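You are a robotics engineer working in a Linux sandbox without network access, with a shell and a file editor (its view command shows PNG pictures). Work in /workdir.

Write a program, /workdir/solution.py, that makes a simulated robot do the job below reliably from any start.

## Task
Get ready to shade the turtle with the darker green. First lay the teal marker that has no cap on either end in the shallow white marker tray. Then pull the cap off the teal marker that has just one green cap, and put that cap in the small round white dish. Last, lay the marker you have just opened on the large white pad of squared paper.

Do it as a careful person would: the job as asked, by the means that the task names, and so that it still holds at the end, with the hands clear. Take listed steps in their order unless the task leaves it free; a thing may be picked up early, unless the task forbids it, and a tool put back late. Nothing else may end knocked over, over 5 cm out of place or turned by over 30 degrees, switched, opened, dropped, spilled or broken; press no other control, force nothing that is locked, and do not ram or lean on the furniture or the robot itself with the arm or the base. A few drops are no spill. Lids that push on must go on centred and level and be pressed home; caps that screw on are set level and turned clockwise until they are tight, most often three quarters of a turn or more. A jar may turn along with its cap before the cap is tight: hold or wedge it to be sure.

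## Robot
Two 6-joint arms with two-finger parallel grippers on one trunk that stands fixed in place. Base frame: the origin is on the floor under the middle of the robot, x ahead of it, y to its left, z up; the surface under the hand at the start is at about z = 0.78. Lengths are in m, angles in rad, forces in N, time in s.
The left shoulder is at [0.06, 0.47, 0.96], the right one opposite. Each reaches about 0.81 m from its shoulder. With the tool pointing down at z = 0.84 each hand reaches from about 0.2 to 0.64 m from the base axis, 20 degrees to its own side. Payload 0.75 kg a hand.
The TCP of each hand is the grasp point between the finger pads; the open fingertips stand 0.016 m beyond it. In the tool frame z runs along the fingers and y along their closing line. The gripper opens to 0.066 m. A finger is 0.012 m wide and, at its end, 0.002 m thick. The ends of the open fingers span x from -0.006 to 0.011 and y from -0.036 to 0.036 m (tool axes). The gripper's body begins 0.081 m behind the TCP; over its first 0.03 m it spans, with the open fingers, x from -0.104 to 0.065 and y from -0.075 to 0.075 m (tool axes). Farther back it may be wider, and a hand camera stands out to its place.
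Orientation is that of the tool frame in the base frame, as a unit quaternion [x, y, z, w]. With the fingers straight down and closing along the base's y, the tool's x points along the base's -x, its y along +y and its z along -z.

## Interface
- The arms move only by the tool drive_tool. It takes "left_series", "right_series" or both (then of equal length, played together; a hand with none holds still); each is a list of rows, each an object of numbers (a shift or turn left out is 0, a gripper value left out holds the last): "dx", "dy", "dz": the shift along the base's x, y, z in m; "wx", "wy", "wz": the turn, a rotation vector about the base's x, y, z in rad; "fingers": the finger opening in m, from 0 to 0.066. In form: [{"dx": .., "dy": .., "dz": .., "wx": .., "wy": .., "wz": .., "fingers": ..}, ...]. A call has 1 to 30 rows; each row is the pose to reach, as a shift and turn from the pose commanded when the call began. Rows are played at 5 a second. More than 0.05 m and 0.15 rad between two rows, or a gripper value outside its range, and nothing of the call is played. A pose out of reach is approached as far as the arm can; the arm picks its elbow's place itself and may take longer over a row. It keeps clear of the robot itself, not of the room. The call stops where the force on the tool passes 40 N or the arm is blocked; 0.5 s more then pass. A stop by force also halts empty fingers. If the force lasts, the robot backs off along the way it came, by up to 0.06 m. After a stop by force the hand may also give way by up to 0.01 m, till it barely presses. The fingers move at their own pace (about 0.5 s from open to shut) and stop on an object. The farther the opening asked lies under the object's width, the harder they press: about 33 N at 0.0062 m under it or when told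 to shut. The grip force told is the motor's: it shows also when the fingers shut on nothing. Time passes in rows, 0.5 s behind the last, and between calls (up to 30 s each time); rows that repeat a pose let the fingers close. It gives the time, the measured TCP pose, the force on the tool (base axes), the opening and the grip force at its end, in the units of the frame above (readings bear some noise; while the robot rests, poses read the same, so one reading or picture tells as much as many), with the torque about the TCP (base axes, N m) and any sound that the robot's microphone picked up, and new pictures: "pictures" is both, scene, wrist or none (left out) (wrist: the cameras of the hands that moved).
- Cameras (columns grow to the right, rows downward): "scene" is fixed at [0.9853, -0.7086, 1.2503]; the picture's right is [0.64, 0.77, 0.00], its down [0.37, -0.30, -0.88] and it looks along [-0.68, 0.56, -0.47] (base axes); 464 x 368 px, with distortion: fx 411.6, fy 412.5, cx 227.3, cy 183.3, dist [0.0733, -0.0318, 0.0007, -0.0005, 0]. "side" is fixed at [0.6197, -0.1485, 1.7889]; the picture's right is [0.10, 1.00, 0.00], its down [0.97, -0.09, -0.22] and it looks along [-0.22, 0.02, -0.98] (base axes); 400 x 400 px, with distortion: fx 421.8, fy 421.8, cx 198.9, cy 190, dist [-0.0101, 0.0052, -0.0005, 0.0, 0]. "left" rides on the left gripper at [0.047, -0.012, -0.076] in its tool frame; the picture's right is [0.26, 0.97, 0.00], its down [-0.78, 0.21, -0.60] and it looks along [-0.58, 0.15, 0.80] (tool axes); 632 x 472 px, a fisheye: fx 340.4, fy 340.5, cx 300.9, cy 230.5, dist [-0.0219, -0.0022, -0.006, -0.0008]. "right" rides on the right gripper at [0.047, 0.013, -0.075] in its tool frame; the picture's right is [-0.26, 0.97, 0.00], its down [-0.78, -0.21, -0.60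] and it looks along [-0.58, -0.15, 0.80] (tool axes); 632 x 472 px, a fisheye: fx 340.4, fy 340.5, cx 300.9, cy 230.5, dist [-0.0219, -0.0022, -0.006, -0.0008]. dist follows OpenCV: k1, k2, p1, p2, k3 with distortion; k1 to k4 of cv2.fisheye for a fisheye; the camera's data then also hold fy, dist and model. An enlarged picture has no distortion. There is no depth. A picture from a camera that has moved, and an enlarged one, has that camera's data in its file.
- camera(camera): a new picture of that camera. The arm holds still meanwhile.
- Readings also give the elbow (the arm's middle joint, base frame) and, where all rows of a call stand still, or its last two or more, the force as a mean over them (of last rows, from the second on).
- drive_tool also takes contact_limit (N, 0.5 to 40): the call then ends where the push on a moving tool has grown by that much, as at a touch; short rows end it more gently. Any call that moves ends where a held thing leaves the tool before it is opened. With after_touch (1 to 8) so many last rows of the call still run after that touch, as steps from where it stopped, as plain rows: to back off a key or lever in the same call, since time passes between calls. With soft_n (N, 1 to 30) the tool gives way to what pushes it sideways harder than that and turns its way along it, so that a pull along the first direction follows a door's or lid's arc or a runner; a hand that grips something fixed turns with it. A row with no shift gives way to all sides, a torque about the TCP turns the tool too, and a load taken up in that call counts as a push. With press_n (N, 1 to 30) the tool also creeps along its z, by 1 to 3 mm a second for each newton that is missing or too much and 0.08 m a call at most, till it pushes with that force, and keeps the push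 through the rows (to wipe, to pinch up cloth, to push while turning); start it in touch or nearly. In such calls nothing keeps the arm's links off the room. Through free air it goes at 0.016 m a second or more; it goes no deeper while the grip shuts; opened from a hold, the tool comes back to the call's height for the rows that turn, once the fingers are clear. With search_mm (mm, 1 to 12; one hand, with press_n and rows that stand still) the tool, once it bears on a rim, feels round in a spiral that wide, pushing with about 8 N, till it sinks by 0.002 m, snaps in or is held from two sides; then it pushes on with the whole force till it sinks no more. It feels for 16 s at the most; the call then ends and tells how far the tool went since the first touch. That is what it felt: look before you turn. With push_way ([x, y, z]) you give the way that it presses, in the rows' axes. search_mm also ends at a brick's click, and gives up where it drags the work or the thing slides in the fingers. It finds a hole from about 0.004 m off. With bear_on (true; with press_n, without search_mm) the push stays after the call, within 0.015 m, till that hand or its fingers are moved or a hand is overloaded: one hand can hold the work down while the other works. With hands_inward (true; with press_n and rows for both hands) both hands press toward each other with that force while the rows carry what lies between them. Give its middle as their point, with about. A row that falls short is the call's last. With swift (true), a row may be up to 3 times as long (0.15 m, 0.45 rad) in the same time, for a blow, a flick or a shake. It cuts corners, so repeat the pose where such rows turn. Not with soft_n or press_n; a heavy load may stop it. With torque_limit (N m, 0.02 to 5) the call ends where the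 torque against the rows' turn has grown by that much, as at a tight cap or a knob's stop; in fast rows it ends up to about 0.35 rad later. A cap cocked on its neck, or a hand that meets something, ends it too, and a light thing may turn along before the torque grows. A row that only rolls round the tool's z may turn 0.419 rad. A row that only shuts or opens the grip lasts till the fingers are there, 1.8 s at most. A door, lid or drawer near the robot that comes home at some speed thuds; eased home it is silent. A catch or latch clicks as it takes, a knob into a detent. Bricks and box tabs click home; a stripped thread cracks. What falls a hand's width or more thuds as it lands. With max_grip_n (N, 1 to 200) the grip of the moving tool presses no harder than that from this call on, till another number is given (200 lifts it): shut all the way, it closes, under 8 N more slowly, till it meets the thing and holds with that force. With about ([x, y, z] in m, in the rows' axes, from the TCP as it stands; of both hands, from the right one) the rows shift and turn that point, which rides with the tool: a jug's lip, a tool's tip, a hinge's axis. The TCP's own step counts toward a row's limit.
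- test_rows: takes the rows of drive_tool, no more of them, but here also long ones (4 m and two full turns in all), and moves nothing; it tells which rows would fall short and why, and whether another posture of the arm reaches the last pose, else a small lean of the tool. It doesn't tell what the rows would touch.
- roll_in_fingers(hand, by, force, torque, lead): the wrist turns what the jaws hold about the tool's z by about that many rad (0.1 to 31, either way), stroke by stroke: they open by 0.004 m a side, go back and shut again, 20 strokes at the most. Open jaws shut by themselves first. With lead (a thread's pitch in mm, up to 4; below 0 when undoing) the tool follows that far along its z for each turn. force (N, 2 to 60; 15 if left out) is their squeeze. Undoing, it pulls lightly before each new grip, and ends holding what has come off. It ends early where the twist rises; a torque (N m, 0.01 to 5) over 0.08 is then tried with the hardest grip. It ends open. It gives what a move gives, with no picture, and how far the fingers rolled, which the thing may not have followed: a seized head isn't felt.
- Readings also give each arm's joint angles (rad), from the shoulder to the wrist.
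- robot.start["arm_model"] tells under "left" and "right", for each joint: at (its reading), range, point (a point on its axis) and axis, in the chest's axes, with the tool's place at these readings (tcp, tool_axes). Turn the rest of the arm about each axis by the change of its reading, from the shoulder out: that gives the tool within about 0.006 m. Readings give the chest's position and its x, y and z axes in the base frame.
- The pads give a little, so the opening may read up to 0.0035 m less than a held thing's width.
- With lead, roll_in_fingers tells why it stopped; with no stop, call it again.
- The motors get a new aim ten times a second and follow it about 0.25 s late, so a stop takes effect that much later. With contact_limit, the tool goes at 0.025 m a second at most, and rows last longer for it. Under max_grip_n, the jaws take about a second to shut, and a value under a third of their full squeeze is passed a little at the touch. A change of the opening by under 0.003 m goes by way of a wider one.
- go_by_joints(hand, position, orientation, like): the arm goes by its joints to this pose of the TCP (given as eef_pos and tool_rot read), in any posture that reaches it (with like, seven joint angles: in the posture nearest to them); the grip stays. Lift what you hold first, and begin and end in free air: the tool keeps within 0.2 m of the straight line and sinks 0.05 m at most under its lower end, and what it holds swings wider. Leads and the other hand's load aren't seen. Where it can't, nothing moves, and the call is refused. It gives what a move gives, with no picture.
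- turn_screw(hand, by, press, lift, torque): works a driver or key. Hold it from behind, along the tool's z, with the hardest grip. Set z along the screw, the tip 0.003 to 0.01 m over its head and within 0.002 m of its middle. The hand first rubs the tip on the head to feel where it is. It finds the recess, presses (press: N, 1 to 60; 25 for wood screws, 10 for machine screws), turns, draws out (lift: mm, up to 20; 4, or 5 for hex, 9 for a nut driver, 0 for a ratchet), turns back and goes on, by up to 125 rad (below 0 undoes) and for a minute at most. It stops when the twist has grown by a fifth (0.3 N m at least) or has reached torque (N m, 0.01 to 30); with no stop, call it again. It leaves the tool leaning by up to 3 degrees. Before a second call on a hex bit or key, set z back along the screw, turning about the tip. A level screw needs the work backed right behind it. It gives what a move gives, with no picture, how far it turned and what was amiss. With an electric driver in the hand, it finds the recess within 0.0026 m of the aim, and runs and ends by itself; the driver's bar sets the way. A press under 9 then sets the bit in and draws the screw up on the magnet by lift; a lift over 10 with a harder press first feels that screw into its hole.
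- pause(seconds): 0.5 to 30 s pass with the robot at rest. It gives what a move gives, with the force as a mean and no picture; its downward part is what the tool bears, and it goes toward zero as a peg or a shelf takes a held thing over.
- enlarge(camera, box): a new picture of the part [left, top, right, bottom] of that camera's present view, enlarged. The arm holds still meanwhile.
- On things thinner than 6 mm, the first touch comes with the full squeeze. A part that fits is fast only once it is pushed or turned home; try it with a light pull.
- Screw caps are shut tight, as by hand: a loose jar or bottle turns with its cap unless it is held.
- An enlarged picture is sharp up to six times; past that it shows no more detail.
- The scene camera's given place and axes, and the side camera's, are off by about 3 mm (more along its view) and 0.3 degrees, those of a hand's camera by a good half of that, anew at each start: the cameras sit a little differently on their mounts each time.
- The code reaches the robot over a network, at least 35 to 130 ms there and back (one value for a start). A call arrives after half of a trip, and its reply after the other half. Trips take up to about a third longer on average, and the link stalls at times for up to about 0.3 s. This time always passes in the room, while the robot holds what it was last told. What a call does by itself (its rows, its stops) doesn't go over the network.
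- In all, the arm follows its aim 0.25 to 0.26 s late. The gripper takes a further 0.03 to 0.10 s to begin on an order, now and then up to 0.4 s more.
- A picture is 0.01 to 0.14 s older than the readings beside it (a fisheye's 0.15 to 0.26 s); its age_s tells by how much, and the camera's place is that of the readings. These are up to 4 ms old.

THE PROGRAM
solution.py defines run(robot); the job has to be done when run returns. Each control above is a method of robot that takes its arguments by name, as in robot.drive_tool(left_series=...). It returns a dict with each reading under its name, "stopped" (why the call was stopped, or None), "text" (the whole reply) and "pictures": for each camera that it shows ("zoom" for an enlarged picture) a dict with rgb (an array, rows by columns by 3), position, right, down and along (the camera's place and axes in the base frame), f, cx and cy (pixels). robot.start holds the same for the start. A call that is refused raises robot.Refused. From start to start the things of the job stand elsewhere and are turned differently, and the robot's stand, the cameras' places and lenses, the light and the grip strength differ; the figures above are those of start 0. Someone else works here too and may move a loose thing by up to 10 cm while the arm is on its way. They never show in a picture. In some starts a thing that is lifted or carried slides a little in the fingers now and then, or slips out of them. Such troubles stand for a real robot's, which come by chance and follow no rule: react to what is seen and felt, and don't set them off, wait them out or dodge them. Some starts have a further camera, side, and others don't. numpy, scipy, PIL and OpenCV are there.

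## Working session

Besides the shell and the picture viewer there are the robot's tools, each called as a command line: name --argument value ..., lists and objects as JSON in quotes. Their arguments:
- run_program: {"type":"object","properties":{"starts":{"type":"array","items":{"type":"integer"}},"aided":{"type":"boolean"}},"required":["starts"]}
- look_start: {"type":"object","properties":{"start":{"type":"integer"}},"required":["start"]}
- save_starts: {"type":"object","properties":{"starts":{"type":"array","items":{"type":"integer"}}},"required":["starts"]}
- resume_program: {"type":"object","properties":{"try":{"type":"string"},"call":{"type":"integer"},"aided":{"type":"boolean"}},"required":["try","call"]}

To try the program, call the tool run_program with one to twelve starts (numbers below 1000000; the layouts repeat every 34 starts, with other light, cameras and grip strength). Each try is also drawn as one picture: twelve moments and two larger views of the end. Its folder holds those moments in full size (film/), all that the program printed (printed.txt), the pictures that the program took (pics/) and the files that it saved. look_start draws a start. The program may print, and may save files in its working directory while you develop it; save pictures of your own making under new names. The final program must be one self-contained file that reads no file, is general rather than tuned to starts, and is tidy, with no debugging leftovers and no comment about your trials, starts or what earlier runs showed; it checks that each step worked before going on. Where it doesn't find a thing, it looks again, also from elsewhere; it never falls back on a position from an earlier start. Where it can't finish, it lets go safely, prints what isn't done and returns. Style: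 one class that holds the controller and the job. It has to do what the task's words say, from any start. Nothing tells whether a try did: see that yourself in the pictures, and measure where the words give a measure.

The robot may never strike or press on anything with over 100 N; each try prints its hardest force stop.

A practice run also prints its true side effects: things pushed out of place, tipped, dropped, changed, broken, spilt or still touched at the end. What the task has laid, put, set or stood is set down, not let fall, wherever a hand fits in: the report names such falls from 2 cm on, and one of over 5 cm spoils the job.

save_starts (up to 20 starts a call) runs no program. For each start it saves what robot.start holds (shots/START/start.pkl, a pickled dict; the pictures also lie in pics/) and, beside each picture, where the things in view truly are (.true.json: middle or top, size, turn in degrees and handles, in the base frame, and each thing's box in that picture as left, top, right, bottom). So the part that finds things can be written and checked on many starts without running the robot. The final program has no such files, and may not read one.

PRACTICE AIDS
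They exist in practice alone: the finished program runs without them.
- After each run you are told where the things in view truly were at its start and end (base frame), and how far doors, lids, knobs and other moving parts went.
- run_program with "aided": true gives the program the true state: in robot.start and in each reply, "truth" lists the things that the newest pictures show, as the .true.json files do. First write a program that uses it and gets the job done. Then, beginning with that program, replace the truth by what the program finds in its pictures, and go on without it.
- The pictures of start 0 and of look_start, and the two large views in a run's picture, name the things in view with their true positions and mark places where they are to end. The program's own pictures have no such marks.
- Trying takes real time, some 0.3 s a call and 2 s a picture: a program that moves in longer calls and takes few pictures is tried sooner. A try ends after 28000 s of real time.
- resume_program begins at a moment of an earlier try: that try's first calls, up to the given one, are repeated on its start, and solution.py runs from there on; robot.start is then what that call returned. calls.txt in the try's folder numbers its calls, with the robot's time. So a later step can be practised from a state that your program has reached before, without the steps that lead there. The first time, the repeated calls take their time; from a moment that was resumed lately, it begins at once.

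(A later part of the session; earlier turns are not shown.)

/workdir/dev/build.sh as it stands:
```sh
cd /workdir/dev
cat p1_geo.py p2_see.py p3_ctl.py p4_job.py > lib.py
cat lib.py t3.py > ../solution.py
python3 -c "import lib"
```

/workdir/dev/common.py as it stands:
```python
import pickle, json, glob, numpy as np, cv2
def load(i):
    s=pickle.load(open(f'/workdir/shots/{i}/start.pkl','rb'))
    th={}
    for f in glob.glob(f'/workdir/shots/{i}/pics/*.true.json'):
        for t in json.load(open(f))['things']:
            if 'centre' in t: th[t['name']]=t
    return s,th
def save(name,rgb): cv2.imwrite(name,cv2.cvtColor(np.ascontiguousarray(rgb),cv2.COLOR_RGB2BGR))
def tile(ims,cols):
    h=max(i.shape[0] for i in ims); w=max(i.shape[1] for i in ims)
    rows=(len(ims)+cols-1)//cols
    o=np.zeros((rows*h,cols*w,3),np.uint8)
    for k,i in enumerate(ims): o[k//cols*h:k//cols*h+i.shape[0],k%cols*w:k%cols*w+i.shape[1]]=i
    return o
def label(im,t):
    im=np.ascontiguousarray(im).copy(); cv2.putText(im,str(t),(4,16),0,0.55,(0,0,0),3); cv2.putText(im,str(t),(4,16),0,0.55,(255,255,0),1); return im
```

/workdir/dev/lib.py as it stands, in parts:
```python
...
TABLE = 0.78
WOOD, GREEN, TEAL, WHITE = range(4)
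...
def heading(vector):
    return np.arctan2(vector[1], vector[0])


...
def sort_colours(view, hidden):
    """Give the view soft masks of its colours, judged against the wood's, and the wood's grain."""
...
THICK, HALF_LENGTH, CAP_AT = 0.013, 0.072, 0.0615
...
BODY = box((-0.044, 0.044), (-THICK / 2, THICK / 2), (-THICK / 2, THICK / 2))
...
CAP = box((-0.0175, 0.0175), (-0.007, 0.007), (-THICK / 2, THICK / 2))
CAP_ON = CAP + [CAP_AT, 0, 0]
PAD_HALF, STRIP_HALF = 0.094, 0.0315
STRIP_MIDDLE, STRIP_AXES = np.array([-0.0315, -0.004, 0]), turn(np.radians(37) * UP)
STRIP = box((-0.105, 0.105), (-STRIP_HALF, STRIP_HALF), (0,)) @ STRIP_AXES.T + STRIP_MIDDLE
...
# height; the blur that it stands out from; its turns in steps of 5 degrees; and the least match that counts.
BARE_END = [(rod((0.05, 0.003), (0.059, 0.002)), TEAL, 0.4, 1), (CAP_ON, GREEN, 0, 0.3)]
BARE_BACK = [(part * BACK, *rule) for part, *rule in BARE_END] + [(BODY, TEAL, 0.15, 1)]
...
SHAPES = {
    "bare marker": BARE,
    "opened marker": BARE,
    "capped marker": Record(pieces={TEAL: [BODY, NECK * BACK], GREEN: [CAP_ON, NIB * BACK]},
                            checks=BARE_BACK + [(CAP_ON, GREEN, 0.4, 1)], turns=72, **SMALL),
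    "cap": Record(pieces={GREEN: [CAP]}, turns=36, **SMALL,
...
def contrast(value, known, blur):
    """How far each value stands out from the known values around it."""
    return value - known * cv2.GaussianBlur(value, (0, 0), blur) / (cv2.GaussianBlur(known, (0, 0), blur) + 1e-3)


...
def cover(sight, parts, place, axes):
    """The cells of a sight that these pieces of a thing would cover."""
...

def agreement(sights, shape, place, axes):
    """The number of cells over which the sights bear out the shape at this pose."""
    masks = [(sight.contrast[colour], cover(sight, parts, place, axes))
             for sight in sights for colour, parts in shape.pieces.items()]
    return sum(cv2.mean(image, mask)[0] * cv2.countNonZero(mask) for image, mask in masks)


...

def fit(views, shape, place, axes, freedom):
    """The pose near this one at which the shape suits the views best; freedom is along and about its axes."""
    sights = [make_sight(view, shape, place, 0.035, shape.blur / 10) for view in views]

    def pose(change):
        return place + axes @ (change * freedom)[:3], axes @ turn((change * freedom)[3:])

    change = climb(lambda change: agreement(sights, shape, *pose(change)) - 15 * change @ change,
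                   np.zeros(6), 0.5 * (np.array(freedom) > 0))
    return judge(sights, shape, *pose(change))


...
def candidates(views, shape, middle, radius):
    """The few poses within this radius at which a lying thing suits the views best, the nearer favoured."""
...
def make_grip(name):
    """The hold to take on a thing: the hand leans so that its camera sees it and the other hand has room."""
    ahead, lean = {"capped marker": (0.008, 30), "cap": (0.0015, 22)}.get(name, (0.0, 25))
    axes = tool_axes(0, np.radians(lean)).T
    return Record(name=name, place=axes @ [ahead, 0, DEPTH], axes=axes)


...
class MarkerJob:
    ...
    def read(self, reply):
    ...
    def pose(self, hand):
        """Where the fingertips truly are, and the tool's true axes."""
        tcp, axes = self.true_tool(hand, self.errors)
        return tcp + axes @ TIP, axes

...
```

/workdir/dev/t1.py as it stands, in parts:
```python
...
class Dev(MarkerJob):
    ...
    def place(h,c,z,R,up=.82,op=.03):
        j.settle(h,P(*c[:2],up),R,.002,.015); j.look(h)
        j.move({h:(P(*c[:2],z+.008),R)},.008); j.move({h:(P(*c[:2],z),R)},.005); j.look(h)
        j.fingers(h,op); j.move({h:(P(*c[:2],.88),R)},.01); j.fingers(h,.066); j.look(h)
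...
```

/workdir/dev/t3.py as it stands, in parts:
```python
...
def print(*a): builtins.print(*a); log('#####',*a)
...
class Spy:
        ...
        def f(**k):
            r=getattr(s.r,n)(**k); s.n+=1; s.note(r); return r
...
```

```bash
cd /workdir && grep -v "   move\|cand" runs/008_start0/log.txt | cut -c1-200 | head -120; tail -1 runs/008_start0/log.txt
```

```text
look 0 left call 6 [ 315.4  283.4 1029.6] [199.0, 0.29, 5.22] off [-1.5 -0.  -0.3  6.6 -0.9 -0.7] loc [0.1 0.  0. ]
look 1 right call 8 [ 363.5 -378.5 1025.9] [361.0, 0.34, 3.21] off [-1.8  0.1  0.   2.8 -1.  -0.5] loc [ 0.  -0.1 -0. ]
look 2 left call 11 [328.5 101.7 983.4] [222.0, 0.32, 1.69] off [-1.9 -0.4 -0.   6.5 -0.7 -1.2] loc [-0.1  0.2  0.2]
look 3 right call 13 [ 477.4 -266.  1000.3] [207.0, 0.31, 4.79] off [-1.4  0.1 -0.2  2.8 -0.8  0. ] loc [-0.7  0.1  0.1]
look 4 left call 16 [299.9 279.6 997.5] [243.0, 0.29, 1.32] off [-2.2 -0.4  0.   6.5 -0.8 -1.6] loc [ 0.   0.4 -0.1]
look 5 right call 18 [ 379.5 -141.7  979.6] [393.0, 0.28, 8.69] off [-1.3 -0.1  0.2  2.8 -0.8  0.1] loc [-0.3 -1.1  0.1]
  identify tray [5] 0.3 2.8s FOUND m0.58 s0.86 ERR [ 3.6 -2.4  5. ] true yaw 90.0 tilt 0
  identify pad [5] 0.3 4.0s NOT FOUND
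  identify pad [3] 0.3 2.4s FOUND m0.78 s0.87 ERR [ 1.3 -1.8  2. ] true yaw 1.0 tilt 0
  identify dish [4] 0.3 0.0s FOUND m0.94 s0.98 ERR [ 2.8 -4.5  0. ] true yaw -168.0 tilt 0
  identify bare marker [5] 0.3 3.2s FOUND m0.89 s0.94 ERR [ 3.3 -2.3  0.5] true yaw 0.0 tilt 90
  identify capped marker [5] 0.3 6.2s FOUND m0.73 s0.82 ERR [ 2.5 -5.1 -0.5] true yaw 0.0 tilt 90
=== step ('right', 'bare marker', 'tray')
look 6 right call 21 [ 371.7 -151.1  884.9] [155.0, 0.18, 1.71] off [-1.3 -0.2  0.4  2.8 -0.8  0.1] loc [ 0.1 -0.5  0.4]
  identify bare marker [6] 0.14 0.8s FOUND m0.89 s0.95 ERR [ 3.2 -2.3  0.5] true yaw 0.0 tilt 90
   fingers right 0.034 0.034 0.0
look 7 right call 26 [ 371.3 -151.5  852.8] [94.0, 0.2, 0.51] off [-1.3 -0.2  0.4  2.8 -0.8  0.1] loc [ 0.  -0.2  0.3]
  identify bare marker [7] 0.14 1.1s FOUND m0.88 s0.94 ERR [ 3.  -2.3  0.5] true yaw 0.0 tilt 90
look 8 right call 30 [ 371.7 -150.3  810.9] [69.0, 0.24, 0.47] off [-1.3 -0.3  0.4  2.8 -0.8  0.1] loc [ 0.  -0.1  0.3]
  identify bare marker [8] 0.14 1.0s FOUND m0.86 s0.94 ERR [ 2.6 -2.3  0.5] true yaw 0.0 tilt 90
look 9 right call 34 [ 372.2 -152.5  783.2] [42.0, 0.14, 0.23] off [-1.4 -0.3  0.4  2.8 -0.8  0.1] loc [0.  0.1 0.2]
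  identify bare marker [9] 0.14 1.0s FOUND m0.81 s0.85 ERR [ 3.  -4.2  0.5] true yaw 0.0 tilt 90
   fingers right 0.0 0.0118 33.1
look 10 right call 38 [ 373.8 -151.   822. ] [87.0, 0.13, 0.2] off [-1.4 -0.3  0.4  2.8 -0.8  0.1] loc [ 0.  -0.2  0.2]
  grip right bare marker [10] OK m0.87 s0.56 shift [-0.4  0.   0.5] rot [0.  4.3 0.6] pitch -4.0 ERR [ 3.6 -3.  -0.5] true yaw 0.0 tilt 90
look 11 right call 41 [ 383.  -320.2  825.9] [69.0, 0.22, 0.64] off [-1.3 -0.3  0.4  2.8 -0.8  0.2] loc [ 0.4 -0.1 -0.1]
  grip right bare marker [11] OK m0.51 s0.57 shift [1.9 0.  0.8] rot [0.  4.7 0.7] pitch 0.3 ERR [ 2.  -1.2 -0. ] true yaw 89.0 tilt 86
  identify tray [11, 12] 0.14 3.6s FOUND m0.57 s0.97 ERR [ 1.1 -1.1  5. ] true yaw 90.0 tilt 0
   TRUTH-MOVED light green marker [0.366, -0.317, 0.799] 89.0 -> [0.365, -0.318, 0.794] 89.0
look 13 right call 46 [ 382.4 -318.6  789.4] [22.0, 0.18, 0.15] off [-1.3 -0.3  0.4  2.8 -0.8  0.2] loc [ 0.2  0.  -0. ]
  grip right bare marker [13] OK m0.49 s0.58 shift [1.6 0.  1.1] rot [0.  4.8 0.9] pitch -0.6 ERR [ 1.6 -0.7  0.4] true yaw 89.0 tilt 87
  identify tray [13, 14] 0.14 4.2s FOUND m0.52 s0.89 ERR [ 1.7 -1.1  5. ] true yaw 90.0 tilt 0
   fingers right 0.026 0.0262 0.1
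   fingers right 0.066 0.0659 0.1
look 15 right call 53 [ 382.  -317.1  888.1] [152.0, 0.29, 0.48] off [-1.3 -0.3  0.4  2.8 -0.8  0.2] loc [0.2 0.2 0.1]
  identify bare marker [15] 0.14 1.0s FOUND m0.49 s0.99 ERR [ 3.  -1.8  0.5] true yaw 89.0 tilt 90
look 16 right call 55 [ 381.5 -317.   888.4] [155.0, 0.33, 0.34] off [-1.3 -0.3  0.4  2.9 -0.8  0.2] loc [0.2 0.2 0.1]
  identify tray [16, 17] 0.14 3.5s FOUND m0.60 s1.00 ERR [ 2.3 -1.1  5. ] true yaw 90.0 tilt 0
=== step None
look 18 right call 59 [450.9 -43.1 888.2] [314.0, 0.21, 3.37] off [-1.3 -0.2  0.2  2.8 -0.7  0.2] loc [-1.  -0.3 -0.3]
  identify capped marker [18] 0.14 1.8s FOUND m0.89 s0.96 ERR [ 3.  -2.9 -0.5] true yaw 0.0 tilt 90
   fingers right 0.034 0.034 0.1
look 19 right call 64 [454.  -40.9 852.4] [213.0, 0.13, 2.14] off [-1.3 -0.2  0.2  2.8 -0.7  0.3] loc [-0.8 -0.1 -0.3]
  identify capped marker [19] 0.14 1.9s FOUND m0.87 s0.95 ERR [ 3.3 -2.3 -0.5] true yaw 0.0 tilt 90
look 20 right call 68 [452.6 -39.6 810.3] [128.0, 0.09, 1.23] off [-1.3 -0.1  0.1  2.8 -0.7  0.3] loc [-0.6 -0.2  0. ]
  identify capped marker [20] 0.14 1.9s FOUND m0.84 s0.82 ERR [ 3.6 -3.2 -0.5] true yaw 0.0 tilt 90
look 21 right call 72 [452.6 -39.7 784.2] [75.0, 0.17, 0.61] off [-1.3 -0.1  0.1  2.8 -0.7  0.3] loc [-0.4 -0.2 -0. ]
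  identify capped marker [21] 0.14 1.8s FOUND m0.76 s0.72 ERR [ 3.7 -2.9 -0.5] true yaw 0.0 tilt 90
   fingers right 0.0 0.0121 33.3
look 22 right call 76 [450.7 -38.7 822.7] [155.0, 0.13, 0.72] off [-1.3 -0.1  0.1  2.8 -0.7  0.3] loc [-0.5 -0.1 -0. ]
  grip right capped marker [22] BAD m0.76 s0.52 shift [0. 0. 0.] rot [0. 0. 0.] pitch -0.5 ERR [ 3.7 -2.3 -1. ] true yaw 0.0 tilt 90
   TRUTH-MOVED dark green marker [0.447, -0.014, 0.796] 0.0 -> [0.448, -0.013, 0.789] 0.0
   TRUTH-MOVED dark green brush tip cap [0.447, 0.032, 0.796] 0.0 -> [0.448, 0.034, 0.789] 0.0
   fingers right 0.026 0.0262 0.1
   fingers right 0.066 0.066 0.0
##### Setback: the right hand hasn't got hold of the capped marker.
look 23 right call 84 [451.6 -37.3 884.7] [319.0, 0.2, 0.99] off [-1.2 -0.1  0.1  2.8 -0.7  0.3] loc [-0.6 -0.2 -0.1]
  identify capped marker [23] 0.14 1.7s FOUND m0.87 s0.96 ERR [ 4.  -2.2 -0.5] true yaw 0.0 tilt 90
   fingers right 0.034 0.0338 0.0
look 24 right call 89 [451.6 -38.  851.6] [211.0, 0.15, 0.26] off [-1.2 -0.1  0.1  2.8 -0.7  0.3] loc [-0.3  0.  -0.1]
  identify capped marker [24] 0.14 2.0s FOUND m0.87 s0.95 ERR [ 4.4 -2.2 -0.5] true yaw 0.0 tilt 90
look 25 right call 93 [452.3 -37.4 811.8] [141.0, 0.13, 0.23] off [-1.2 -0.1  0.1  2.8 -0.6  0.3] loc [-0.2 -0.2  0.1]
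  identify capped marker [25] 0.14 1.9s FOUND m0.84 s0.84 ERR [ 4.1 -3.1 -0.5] true yaw 0.0 tilt 90
look 26 right call 97 [453.4 -36.6 784.1] [75.0, 0.14, 0.25] off [-1.2 -0.1  0.   2.8 -0.7  0.3] loc [-0.2 -0.2  0. ]
  identify capped marker [26] 0.14 1.9s FOUND m0.76 s0.73 ERR [ 4.1 -2.8 -0.5] true yaw 0.0 tilt 90
   fingers right 0.0 0.012 33.0
look 27 right call 101 [451.8 -36.9 821.9] [162.0, 0.11, 0.27] off [-1.2 -0.1  0.   2.8 -0.6  0.3] loc [-0.3 -0.  -0. ]
  grip right capped marker [27] OK m0.77 s0.53 shift [ 0.4  0.4 -1.4] rot [0.  3.6 0.6] pitch -3.3 ERR [ 4.2 -1.  -2.2] true yaw 1.0 tilt 90
   fingers left 0.04 0.04 0.0
look 28 left call 106 [377.2  71.3 897.5] [254.0, 0.18, 9.57] off [-2.3 -0.5  0.1  6.4 -0.6 -1.9] loc [-1.3  0.2 -0.1]
look 29 right call 108 [379.5 -69.  827.1] [105.0, 0.17, 0.68] off [-1.3 -0.1  0.1  2.8 -0.7  0.3] loc [ 0.1 -0.5  0.1]
  grip right capped marker [28, 29] OK m0.74 s0.68 shift [-0.4  0.4 -1.1] rot [-0.   3.   0.4] pitch 0.4 ERR [ 4.2 -2.  -2.4] true yaw 0.0 tilt 87
look 30 left call 111 [378.8  24.8 852.4] [155.0, 0.21, 4.39] off [-2.2 -0.5  0.1  6.3 -0.7 -1.9] loc [-1.   0.2 -0.1]
look 31 right call 113 [379.6 -68.8 828.6] [109.0, 0.17, 0.38] off [-1.3 -0.1  0.1  2.8 -0.7  0.3] loc [ 0.  -0.4 -0. ]
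  grip right capped marker [30, 31] OK m0.79 s0.76 shift [-1.9  0.7 -1.4] rot [0.  0.9 0.4] pitch 2.7 ERR [ 3.9 -3.3 -1.7] true yaw 0.0 tilt 87
look 32 left call 116 [377.8   0.3 831.1] [123.0, 0.2, 2.56] off [-2.2 -0.5  0.1  6.3 -0.7 -1.8] loc [-0.9  0.3 -0. ]
look 33 right call 118 [379.8 -69.  829.6] [105.0, 0.16, 0.19] off [-1.3 -0.1  0.1  2.8 -0.7  0.2] loc [ 0.  -0.3 -0. ]
  grip right capped marker [32, 33] OK m0.80 s0.79 shift [-1.1  0.4 -0.5] rot [0.  1.6 0.4] pitch 2.1 ERR [ 4.6 -2.8 -1.9] true yaw 0.0 tilt 86
   fingers left 0.0 0.0131 32.8
look 34 left call 122 [382.3  38.7 830. ] [96.0, 0.16, 0.74] off [-2.2 -0.5  0.1  6.3 -0.7 -1.8] loc [-0.4 -0.   0.1]
look 35 right call 124 [379.4 -89.9 829. ] [111.0, 0.17, 0.31] off [-1.3 -0.1  0.1  2.8 -0.7  0.2] loc [ 0.2 -0.3  0.2]
  grip left cap [34, 35] OK m0.95 s0.55 shift [-1.5 -0.5  1.7] rot [ 0.   0.  -0.3] pitch 0.2 ERR [ 4.8 -3.  -1.9] true yaw 0.0 tilt 86
  grip right opened marker [34, 35] OK m0.85 s0.57 shift [-1.1  0.4 -0.5] rot [0.  1.6 0.4] pitch 2.1 ERR [ 4.1 -2.7 -1.6] true yaw 0.0 tilt 87
=== step ('left', 'cap', 'dish')
look 36 left call 127 [320.7 196.3 826.7] [52.0, 0.12, 1.83] off [-2.2 -0.4 -0.1  6.3 -0.6 -1.8] loc [ 0.6 -0.3 -0.1]
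  grip left cap [36] OK m0.75 s0.54 shift [-2.3 -0.6  1.7] rot [ 0.   0.  -0.3] pitch 0.1 ERR [ 4.1 -2.9 -1.6] true yaw 1.0 tilt 86
  identify dish [36, 37] 0.14 0.5s NOT FOUND
look 38 left call 131 [279.8 227.9 824.4] [20.0, 0.18, 0.9] off [-2.1 -0.4 -0.1  6.3 -0.6 -1.8] loc [ 0.5 -0.1  0.1]
  grip left cap [38] OK m0.86 s0.47 shift [-2.3 -0.6  0.7] rot [ 0.   0.  -0.6] pitch 0.2 ERR [ 4.3 -3.3 -2.9] true yaw 1.0 tilt 86
  identify dish [38, 39] 0.14 0.4s NOT FOUND
look 40 left call 135 [338.9 137.3 825. ] [78.0, 0.23, 0.3] off [-2.1 -0.4 -0.1  6.3 -0.6 -1.8] loc [-0.   0.3 -0.1]
  grip left cap [40] OK m0.86 s0.55 shift [-1.5 -0.5  0.9] rot [ 0.   0.  -0.6] pitch 0.2 ERR [ 4.5 -3.7 -2.1] true yaw 1.0 tilt 86
  identify dish [40, 41] 0.14 0.4s NOT FOUND
  identify dish [42] 0.3 0.2s NOT FOUND
  identify dish [43] 0.3 0.2s NOT FOUND
  identify dish [44] 0.3 0.2s NOT FOUND
   TRUTH-MOVED dark green brush tip cap [0.332, 0.139, 0.798] 1.0 -> [0.335, 0.142, 0.789] 1.0
   fingers left 0.026 0.0262 0.1
   fingers left 0.066 0.0662 0.0
look 45 left call 147 [ 320.5  300.3 1030.1] [184.0, 0.33, 1.5] off [-2.1 -0.4 -0.1  6.3 -0.6 -1.8] loc [ 0.6  0.2 -0. ]
  identify dish [45] 0.3 0.1s FOUND m0.88 s0.84 ERR [ 4.5 -2.3  0. ] true yaw -176.0 tilt 0
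##### Setback: the cap is no longer in the hand.
look 46 left call 150 [337.9 137.5 884.8] [338.0, 0.26, 9.7] off [-2.1 -0.4 -0.2  6.3 -0.6 -1.6] loc [-1.3  0.9 -0. ]
  identify cap [46] 0.14 0.3s FOUND m0.94 s1.00 ERR [ 4.7 -3.4 -0.5] true yaw 1.0 tilt 90
look 47 left call 152 [338.7 136.  884.9] [330.0, 0.26, 3.88] off [-2.  -0.4 -0.2  6.3 -0.6 -1.6] loc [-0.9  0.6  0.1]
  identify dish [47, 48] 0.14 0.4s NOT FOUND
look 49 left call 156 [285.6 244.3 902.7] [268.0, 0.26, 1.05] off [-2.  -0.4 -0.2  6.3 -0.6 -1.6] loc [ 0.1 -0.   0.4]
  identify dish [49, 50] 0.14 0.4s FOUND m0.66 s1.00 ERR [ 4.8 -4.   0. ] true yaw -176.0 tilt 0
   fingers left 0.034 0.0337 0.1
look 51 left call 163 [338.7 135.5 853.5] [209.0, 0.23, 1.77] off [-2.  -0.4 -0.2  6.3 -0.6 -1.6] loc [-0.7  0.2  0.1]
  identify cap [51] 0.14 0.3s FOUND m0.95 s0.99 ERR [ 4.7 -3.7 -0.5] true yaw 1.0 tilt 90
look 52 left call 167 [339.5 135.7 812. ] [133.0, 0.15, 2.49] off [-2.  -0.4 -0.2  6.3 -0.6 -1.5] loc [-1.   0.1  0.2]
  identify cap [52] 0.14 0.3s FOUND m0.94 s0.98 ERR [ 4.7 -4.4 -0.5] true yaw 1.0 tilt 90
look 53 left call 171 [339.7 135.2 783.1] [82.0, 0.28, 2.26] off [-2.  -0.3 -0.2  6.3 -0.6 -1.5] loc [-0.9  0.1  0.2]
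  identify cap [53] 0.14 0.3s FOUND m0.93 s0.93 ERR [ 4.7 -4.4 -0.5] true yaw 1.0 tilt 90
   fingers left 0.0 0.013 33.0
look 54 left call 175 [342.2 133.8 821.5] [114.0, 0.21, 1.31] off [-2.  -0.3 -0.2  6.3 -0.6 -1.5] loc [-0.5  0.5  0.1]
  grip left cap [54] OK m0.92 s0.57 shift [-0.7 -0.4  0. ] rot [-0.   0.   0.1] pitch -0.3 ERR [ 4.6 -4.5 -1.5] true yaw 1.0 tilt 91
look 55 left call 179 [327.5 210.9 829. ] [72.0, 0.16, 0.95] off [-2.  -0.3 -0.2  6.3 -0.6 -1.5] loc [ 0.2 -0.4 -0.2]
  grip left cap [55] OK m0.75 s0.57 shift [-0.8  0.4 -0. ] rot [ 0.   0.  -0.3] pitch 0.2 ERR [ 4.9 -4.9 -1. ] true yaw 180.0 tilt 90
real 1379.8096346855164 cpu 322.800733262
```

```bash
cd /workdir && grep -n "" runs/008_start0/log.txt | sed -n '/step (.left/,$p' | cut -c1-190 | head -60; grep "MOVED bead" runs/008_start0/log.txt; cat > dev/vw.py <<'E'
import pickle,glob,sys
from common import *
from lib import *
np.set_printoptions(precision=1,suppress=True,linewidth=200)
def views(run):
    d=glob.glob(f'/workdir/runs/{run}*')[0]; return pickle.load(open(d+'/views.pkl','rb'))
def get(V,k):
    v=Record(**V[k]['v']); v.rgb=cv2.imdecode(V[k]['png'],1); sort_colours(v,cv2.imdecode(V[k]['hidden'],0)); return v
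def paint(v):
    return (v.colours@np.array([[150,90,40],[0,255,0],[0,120,255],[255,255,255]])).clip(0,255).astype(np.uint8)
if __name__=='__main__':
    V=views(sys.argv[1]); ims=[]
    for k in map(int,sys.argv[2].split(',')):
        v=get(V,k)
        for im in (v.rgb,paint(v)): ims.append(label(cv2.resize(im,(474,354),interpolation=cv2.INTER_AREA),k))
    save('/tmp/a.png',tile(ims,4))
E
cd dev; python3 vw.py 008 22,36,37,38,39,11,12,13
```

```text
157:=== step ('left', 'cap', 'dish')
158:   move left [320.3 197.5 825.8] yaw -90 err [-0.7 -0.7  0.9] 0.2 F [11.7, -10.3, -4.8] op 0.0131 t 273.2
159:look 36 left call 127 [320.7 196.3 826.7] [52.0, 0.12, 1.83] off [-2.2 -0.4 -0.1  6.3 -0.6 -1.8] loc [ 0.6 -0.3 -0.1]
160:  grip left cap [36] OK m0.75 s0.54 shift [-2.3 -0.6  1.7] rot [ 0.   0.  -0.3] pitch 0.1 ERR [ 4.1 -2.9 -1.6] true yaw 1.0 tilt 86
161:      cand [321.7 199.2 813. ] 0 m0.57 s0.99 no checked
162:      cand [321.6 199.  813. ] 0 m0.62 s0.98 no checked
163:      cand [321.8 199.  813. ] 0 m0.64 s0.98 no checked
164:      cand [321.7 199.  813. ] 0 m0.61 s0.98 no checked
165:      cand [321.6 199.2 813. ] 0 m0.62 s0.98 no checked
166:      cand [321.5 199.2 813. ] 0 m0.64 s0.98 no checked
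167:      cand [321.3 199.  813. ] 0 m0.64 s0.98 no checked
168:      cand [321.3 199.2 813. ] 0 m0.64 s0.98 no checked
169:  identify dish [36, 37] 0.14 0.5s NOT FOUND
170:   move left [279.8 227.5 824. ] yaw -90 err [0.1 0.3 0.2] 0.3 F [11.0, -9.8, -5.0] op 0.0131 t 278.2
171:look 38 left call 131 [279.8 227.9 824.4] [20.0, 0.18, 0.9] off [-2.1 -0.4 -0.1  6.3 -0.6 -1.8] loc [ 0.5 -0.1  0.1]
172:  grip left cap [38] OK m0.86 s0.47 shift [-2.3 -0.6  0.7] rot [ 0.   0.  -0.6] pitch 0.2 ERR [ 4.3 -3.3 -2.9] true yaw 1.0 tilt 86
173:      cand [321.3 199.4 813. ] 0 m0.46 s1.00 no checked
174:      cand [321.3 199.4 813. ] 0 m0.52 s1.00 no checked
175:      cand [320.8 199.7 813. ] 0 m0.49 s1.00 no checked
176:      cand [308.7 215.  813. ] 0 m0.26 s0.99 no checked
177:      cand [308. 228. 813.] 0 m0.21 s0.99 no checked
178:      cand [300.1 245.9 813. ] 0 m0.16 s0.97 no checked
179:      cand [321.6 199.  813. ] 0 m0.43 s1.00 no checked
180:      cand [321.2 199.4 813. ] 0 m0.44 s1.00 no checked
181:  identify dish [38, 39] 0.14 0.4s NOT FOUND
182:   move left [339.8 137.5 824. ] yaw -90 err [-0.5 -0.4  1.1] 0.4 F [-11.4, 10.7, 2.1] op 0.0131 t 283.6
183:look 40 left call 135 [338.9 137.3 825. ] [78.0, 0.23, 0.3] off [-2.1 -0.4 -0.1  6.3 -0.6 -1.8] loc [-0.   0.3 -0.1]
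184:  grip left cap [40] OK m0.86 s0.55 shift [-1.5 -0.5  0.9] rot [ 0.   0.  -0.6] pitch 0.2 ERR [ 4.5 -3.7 -2.1] true yaw 1.0 tilt 86
185:      cand [321.7 198.7 813. ] 0 m0.40 s0.88 no checked
186:      cand [300.1 247.5 813. ] 0 m0.16 s0.75 no checked
187:      cand [316.2 200.3 813. ] 0 m0.40 s0.84 no checked
188:      cand [319.4 199.8 813. ] 0 m0.44 s0.84 no checked
189:      cand [320.5 198.9 813. ] 0 m0.48 s0.83 no checked
190:      cand [308.2 207.3 813. ] 0 m0.26 s0.85 no checked
191:      cand [241.1 178.9 813. ] 0 m0.13 s0.46 no checked
192:      cand [324.8 161.3 813. ] 0 m0.10 s0.96 no checked
193:  identify dish [40, 41] 0.14 0.4s NOT FOUND
194:      cand [ 598.2 -319.5  813. ] 0 m0.38 s1.00 no checked
195:      cand [ 608.4 -466.   813. ] 0 m0.48 s0.98 no checked
196:      cand [ 407.2 -448.   813. ] 0 m0.33 s1.00 no checked
197:      cand [ 368.4 -329.9  813. ] 0 m0.28 s1.00 no checked
198:      cand [ 449.2 -329.2  813. ] 0 m0.28 s1.00 no checked
199:      cand [ 356.9 -448.   813. ] 0 m0.26 s1.00 no checked
200:      cand [ 448.9 -369.9  813. ] 0 m0.24 s1.00 no checked
201:      cand [ 367.1 -376.   813. ] 0 m0.22 s1.00 no checked
202:  identify dish [42] 0.3 0.2s NOT FOUND
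203:      cand [ 449.9 -329.8  813. ] 0 m0.28 s1.00 no checked
204:      cand [ 623.6 -229.4  813. ] 0 m0.29 s1.00 no checked
205:      cand [ 596.8 -318.5  813. ] 0 m0.38 s0.93 no checked
206:      cand [ 450.5 -371.   813. ] 0 m0.27 s0.86 no checked
207:      cand [ 369.3 -330.3  813. ] 0 m0.32 s0.76 no checked
208:      cand [ 450.5 -327.4  813. ] 0 m0.27 s1.00 no checked
209:      cand [ 449.9 -326.7  813. ] 0 m0.27 s1.00 no checked
210:      cand [ 449.9 -320.3  813. ] 0 m0.24 s1.00 no checked
211:  identify dish [43] 0.3 0.2s NOT FOUND
212:      cand [318.1 200.4 813. ] 0 m0.36 s0.84 no checked
213:      cand [305.4 236.1 813. ] 0 m0.25 s0.66 no checked
214:      cand [288.1  23.5 813. ] 0 m0.29 s0.50 no checked
215:      cand [299.5  -3.4 813. ] 0 m0.16 s0.56 no checked
216:      cand [601.4 202.2 813. ] 0 m0.35 s0.48 no checked
```

View /tmp/a.png

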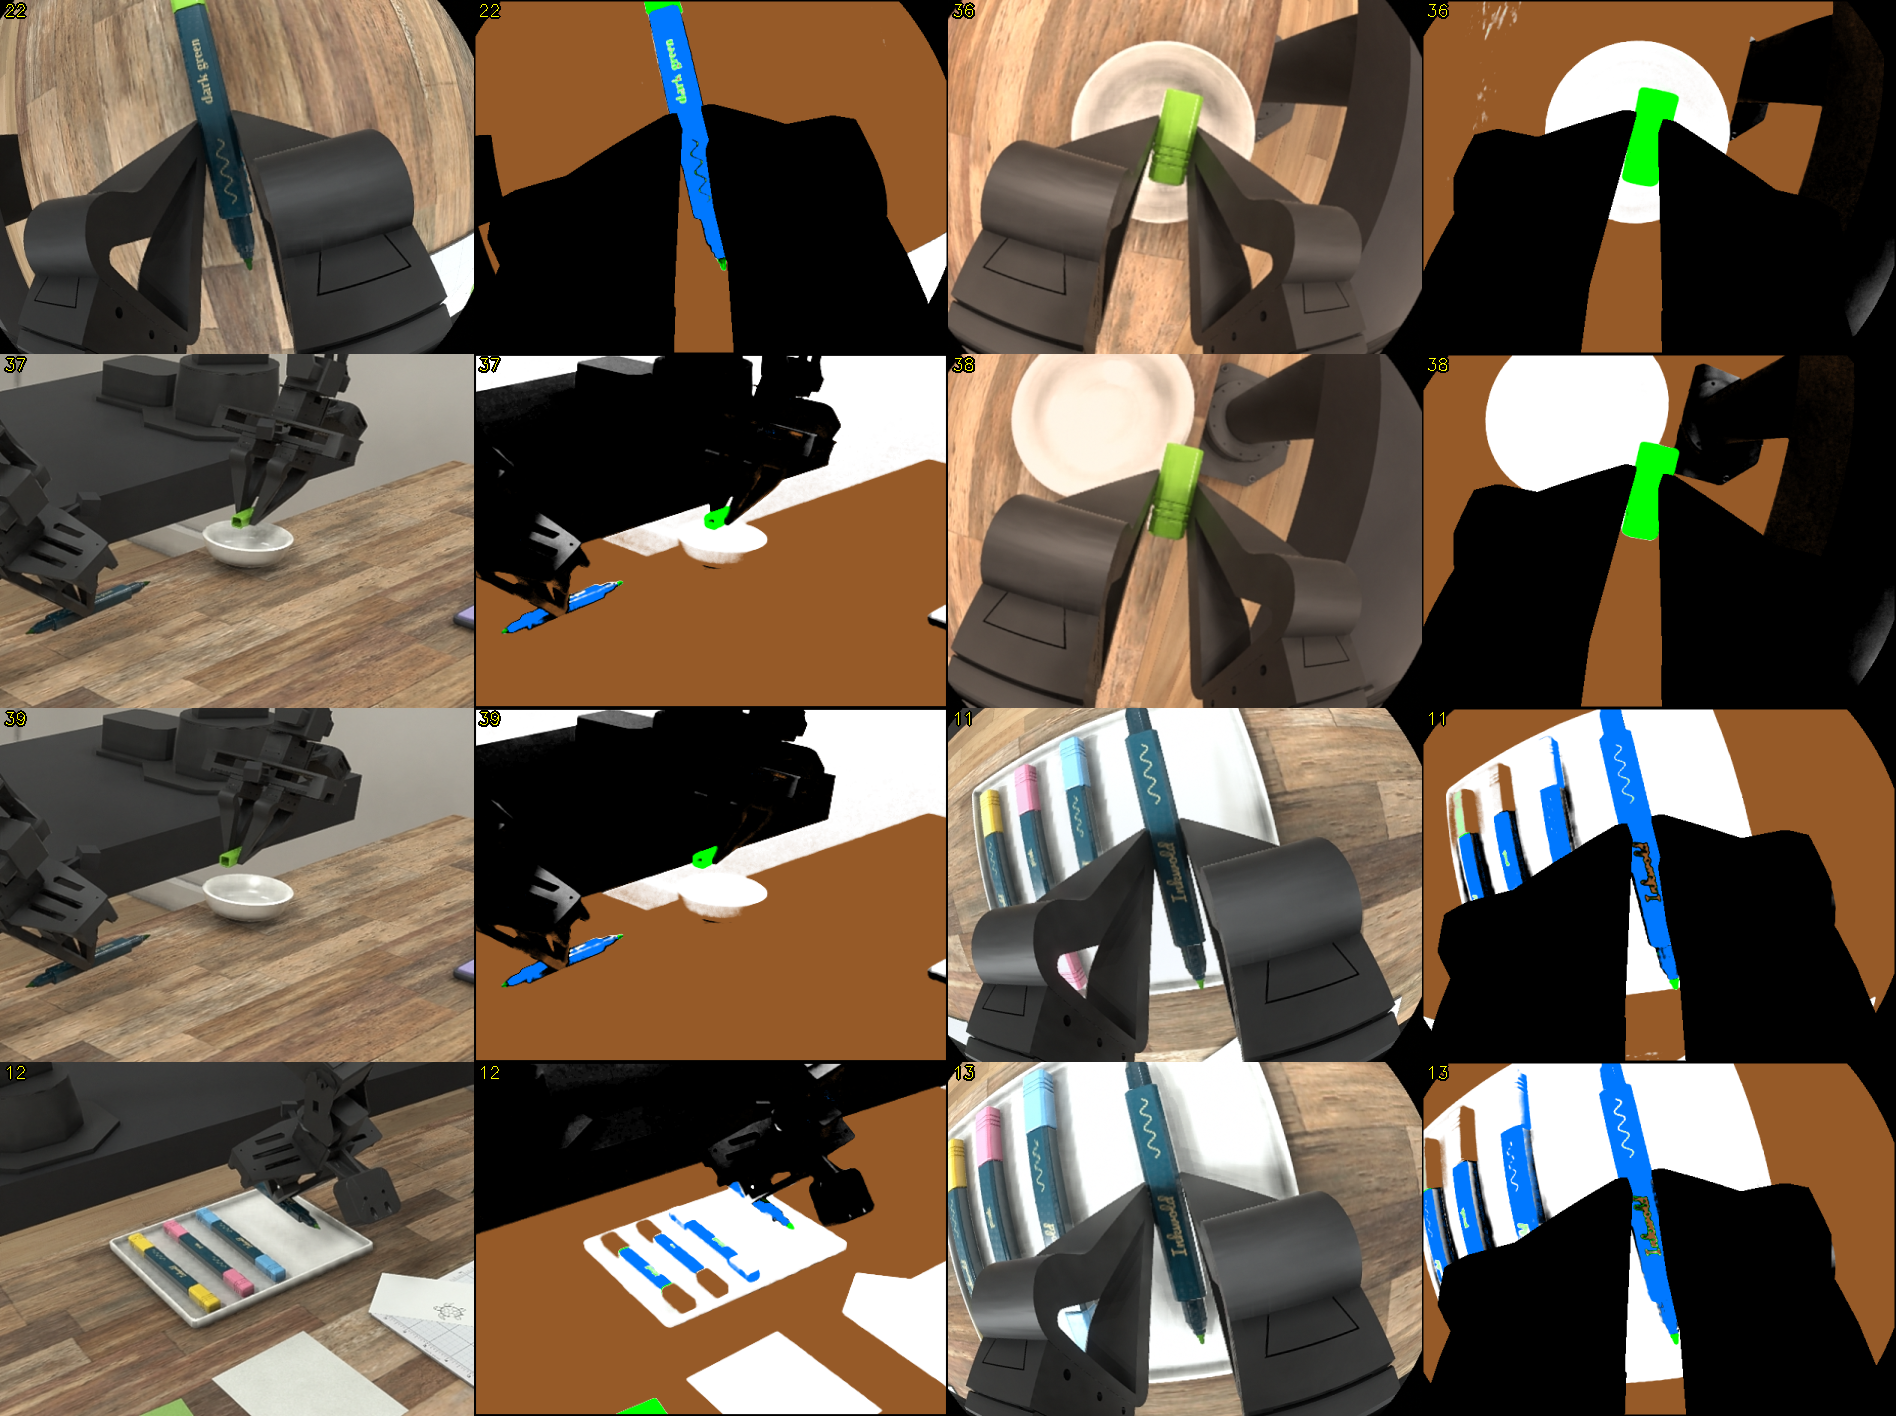

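```bash
cd /workdir/dev && python3 - <<'E'
s=open('p2_see.py').read()
old=s[s.index("def agreement("):s.index("def fit(")]
new='''def agreement(sights, pieces, place, axes):
    """The number of cells over which the sights bear out these coloured pieces at this pose."""
    masks = [(sight.contrast[colour], cover(sight, parts, place, axes))
             for sight in sights for colour, parts in pieces.items()]
    return sum(cv2.mean(image, mask)[0] * cv2.countNonZero(mask) for image, mask in masks)


def judge(sights, shape, place, axes):
    """A thing at this pose: how well its main colour matches, how much is seen, and how its checks come out."""
    colour, parts = next(iter(shape.pieces.items()))
    ideal, unseen = 1e-6, 1
    for sight in sights:
        mask = cover(sight, parts, place, axes).astype(np.float32)
        shown, whole = ((contrast(mask * known, known, sight.blur) * mask).sum()
                        for known in (sight.known, np.ones_like(mask)))
        ideal, unseen = ideal + shown, unseen * (1 - shown / (whole + 1e-6))
    match = agreement(sights, {colour: parts}, place, axes) / ideal
    verdicts = []
    for part, colour, least, most in shape.checks:
        shares = np.sum([cv2.mean(sight.colours, cover(sight, [part], place, axes)) for sight in sights], axis=0)
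        if shares.sum() > 0.2:
            verdicts.append(least <= shares[colour] / shares.sum() <= most)
    return Record(place=place, axes=axes, match=match, seen=1 - unseen, checked=len(verdicts) == len(shape.checks),
                  likely=match > shape.least and unseen < 0.7 and all(verdicts))


'''
s=s.replace(old,new).replace("agreement(sights, shape, *pose","agreement(sights, shape.pieces, *pose")
s=s.replace("CAP_ON = CAP + [CAP_AT, 0, 0]\n","CAP_ON = CAP + [CAP_AT, 0, 0]\nCAP_CORE = CAP * 0.7 + [CAP_AT, 0, 0]\n").replace("(CAP_ON, GREEN,","(CAP_CORE, GREEN,")
open('p2_see.py','w').write(s)
E
sh build.sh; cat > s2.py <<'E'
from vw import *
import lib
V=views('008')
TN={'bare marker':'light green marker','capped marker':'dark green marker','opened marker':'dark green marker','cap':'dark green brush tip cap'}
for w,cw in ((.0065,.007),(.0062,.0067),(.006,.0065),(.0057,.0062)):
  lib.BODY[:,1:]=np.sign(lib.BODY[:,1:])*w; 
  for c in (lib.CAP,lib.CAP_ON): c[:,1]=np.sign(c[:,1])*cw
  out=[]
  for k in (10,11,13,22,27,29,31,33,35,34,36,38,40,54,55):
    d=V[k]; h=d['hand']; g=d['grips'][h]; v=get(V,k); n=make_grip(g['name'] if g['name']!='opened marker' else 'capped marker'); tip,A=d['pose'][h]
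    t=fit([v],SHAPES[g['name']],tip+A@n.place,A@n.axes,[0.012, 0.003, 0.004, 0, 0.1*(g['name']!='cap'), 0.03])
    T=d['truth'][TN[g['name']]]
    out.append(f"{k}:z{(t.place[2]-T['centre'][2])*1000:.1f} p{np.degrees(np.arcsin(t.axes[2,0])):.1f}/{90-T['tilt']} {'' if t.likely else 'BAD'}")
  print(w,' '.join(out))
for ks,n in (((36,),'dish'),((38,),'dish'),((40,),'dish'),((37,),'dish'),((44,),'dish'),((11,),'tray'),((12,),'tray'),((13,),'tray'),((16,),'tray'),((11,12),'tray'),((43,),'pad'),((42,),'pad'),((12,),'pad'),((3,),'pad'),((5,),'pad')):
    c=np.array(V[ks[0]]['truth'][{'dish':'bead dish','tray':'marker tray','pad':'grid paper pad'}[n]]['centre']); m=np.r_[c[:2]+[.03,-.02],TABLE+SHAPES[n].rest]
    print(ks,n,' | '.join(f"{(f.place-c)[:2]*1000} {np.degrees(heading(f.axes[:,0])):.0f} m{f.match:.2f} s{f.seen:.2f} {'ok' if f.likely else 'NO'}{'' if f.checked else '?'}" for f,_ in zip(candidates([get(V,k) for k in ks],SHAPES[n],m,.14),range(5))))
E
python3 s2.py
```

```text
0.0065 10:z0.5 p-4.0/0  11:z-0.6 p3.1/4  13:z-1.2 p3.6/3  22:z-0.9 p-0.5/0  27:z-1.4 p-3.3/0  29:z-1.2 p2.2/3  31:z-2.8 p0.8/3  33:z-1.7 p2.3/4  35:z-1.3 p3.7/3  34:z-1.1 p0.2/4  36:z-0.9 p0.1/4  38:z-3.6 p0.2/4  40:z-1.2 p0.2/4  54:z-1.5 p-0.3/-1  55:z-1.1 p0.2/0 
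0.0062 10:z1.4 p-1.6/0  11:z-0.2 p2.1/4  13:z-1.1 p2.5/3  22:z-0.1 p-0.8/0  27:z-0.0 p-0.8/0  29:z-1.7 p0.8/3  31:z-0.6 p2.9/3  33:z-0.4 p4.6/4  35:z-1.9 p3.7/3  34:z-2.5 p0.2/4  36:z-2.9 p0.1/4  38:z-1.6 p0.2/4  40:z-1.2 p0.2/4  54:z-1.5 p-0.3/-1  55:z-1.0 p0.2/0 
0.006 10:z1.5 p-1.1/0  11:z-1.5 p2.1/4  13:z-0.4 p2.5/3  22:z-1.2 p0.2/0  27:z1.5 p1.3/0  29:z-2.3 p1.7/3  31:z-0.8 p3.4/3  33:z-0.1 p4.6/4  35:z-1.2 p4.9/3  34:z-1.3 p0.2/4  36:z-2.4 p0.1/4  38:z-1.8 p0.2/4  40:z-1.2 p0.2/4  54:z-1.6 p-0.3/-1  55:z-0.0 p0.2/0 
0.0057 10:z-0.5 p-2.5/0  11:z-1.5 p2.4/4  13:z-0.9 p2.1/3  22:z1.3 p0.6/0  27:z2.0 p0.8/0  29:z0.4 p1.9/3  31:z1.3 p0.9/3  33:z-3.7 p3.0/4  35:z-0.1 p3.7/3  34:z-2.4 p0.2/4  36:z-0.6 p0.1/4  38:z-3.4 p0.2/4  40:z-1.3 p0.2/4  54:z-0.5 p-0.3/-1  55:z1.5 p0.2/0 
(36,) dish [ 4.6 -2.9] 0 m0.97 s0.60 ok
(38,) dish [ 4.2 -3.1] 0 m0.83 s0.45 ok | [ 4.1 -2.6] 0 m0.82 s0.45 ok | [ 4.  -2.3] 0 m0.82 s0.45 ok | [ 4.2 -3.3] 0 m0.83 s0.45 ok | [ 4.2 -2.6] 0 m0.82 s0.45 ok
(40,) dish [ 4.9 -3.7] 0 m0.72 s0.23 NO | [ 12.  -40.2] 0 m0.19 s0.46 NO | [-15.8 -67.3] 0 m0.14 s0.55 NO | [ 49.4 -58.6] 0 m0.13 s0.60 NO | [ 54.2 -80.2] 0 m0.11 s0.54 NO
(37,) dish [-2.3  4. ] 0 m0.30 s0.96 NO | [-10.8  26.3] 0 m0.22 s0.92 NO | [-16.9  50.6] 0 m0.23 s0.85 NO | [ 5.9 -4.1] 0 m0.32 s0.97 NO | [14.5 -9.8] 0 m0.22 s0.98 NO
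(44,) dish [ 4.9 -4. ] 0 m0.35 s0.85 NO | [-15.6  42.3] 0 m0.24 s0.62 NO | [-5.5  2.6] 0 m0.31 s0.82 NO | [-75.9 -29. ] 0 m0.22 s0.37 NO | [ -40.9 -130. ] 0 m0.12 s0.62 NO
(11,) tray [ 3.3 -1.4] 90 m0.84 s0.44 ok | [-38.1  -1.4] -91 m0.45 s0.39 NO | [  4.5 -81.4] -89 m0.35 s0.49 NO | [-44.4  -0.8] -92 m0.44 s0.39 NO | [-44.8  -0.8] -92 m0.44 s0.39 NO
(12,) tray [ 1.  -0.8] 90 m0.83 s0.91 ok | [ 1.1 -0.8] 90 m0.83 s0.91 ok | [ 0.6 -0.8] 90 m0.83 s0.91 ok | [ 1. 79.] 90 m0.49 s0.71 NO | [ 1.1 -0.8] -90 m0.83 s0.91 NO
(13,) tray [ 2.7 -1.7] 91 m0.95 s0.26 NO | [  5.8 -81. ] -88 m0.37 s0.27 NO | [-38.3  -0.8] 90 m0.65 s0.15 NO | [-0.3 42.9] 93 m0.34 s0.38 NO | [43.8  2.5] -85 m0.43 s0.30 NO?
(16,) tray [ 2.7 -1.7] 90 m0.86 s0.77 ok | [  3.  -83.8] -90 m0.35 s0.75 NO | [ 2.7 47.3] -90 m0.53 s0.68 NO | [ 2.1 -1.7] 90 m0.86 s0.77 ok | [ 2.7 -2. ] -90 m0.86 s0.77 ok
(11, 12) tray [ 0.5 -0.8] 90 m0.81 s0.95 ok | [ 1.6 -0.8] 90 m0.82 s0.95 ok | [-34.2  -0.8] -90 m0.37 s0.92 NO | [ 1.1 -0.8] 90 m0.81 s0.95 ok | [ 2.5 -0.8] 90 m0.80 s0.95 ok
(43,) pad [ 3.7 -2.8] 0 m0.89 s0.57 ok | [ -0.9 -39.8] -128 m0.38 s0.56 NO? | [-27.7  -2.9] -179 m0.47 s0.63 NO | [-78.9  -1.9] -2 m0.23 s0.87 NO | [-20.5 -34.2] -139 m0.28 s0.61 NO
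(42,) pad [ 4.1 -4.5] 0 m0.92 s0.51 ok? | [-27.7  -4.5] -179 m0.47 s0.54 NO | [ -59.1 -120.3] 54 m0.20 s0.99 NO | [ -13.2 -156.3] -87 m0.38 s0.63 NO | [ 3.7 -4.2] 90 m0.56 s0.51 NO
(12,) pad [ 1.8 -3.6] 0 m0.93 s0.38 ok? | [-36.6  -3.9] -180 m0.45 s0.44 NO | [ -14.2 -156.1] -88 m0.42 s0.48 NO | [ -62.1 -119.1] 55 m0.31 s0.56 NO | [ -1.5 -57.6] 41 m0.40 s0.42 NO?
(3,) pad [ 1.  -1.4] 1 m0.80 s0.85 ok | [70.5 -2. ] 179 m0.34 s1.00 NO | [ -1.1 -40. ] -129 m0.27 s0.98 NO | [121.9  -3. ] 178 m0.29 s1.00 NO | [-28.5 -24.5] 130 m0.22 s0.93 NO
(5,) pad [ 1.8 -2. ] 0 m0.90 s0.34 ok? | [ -18.1 -149.6] -88 m0.34 s0.60 NO | [ -59.5 -112.3] 51 m0.26 s0.70 NO | [ -1.2 -55.4] 41 m0.34 s0.50 NO? | [-35.4  -1.3] -179 m0.47 s0.39 NO
```

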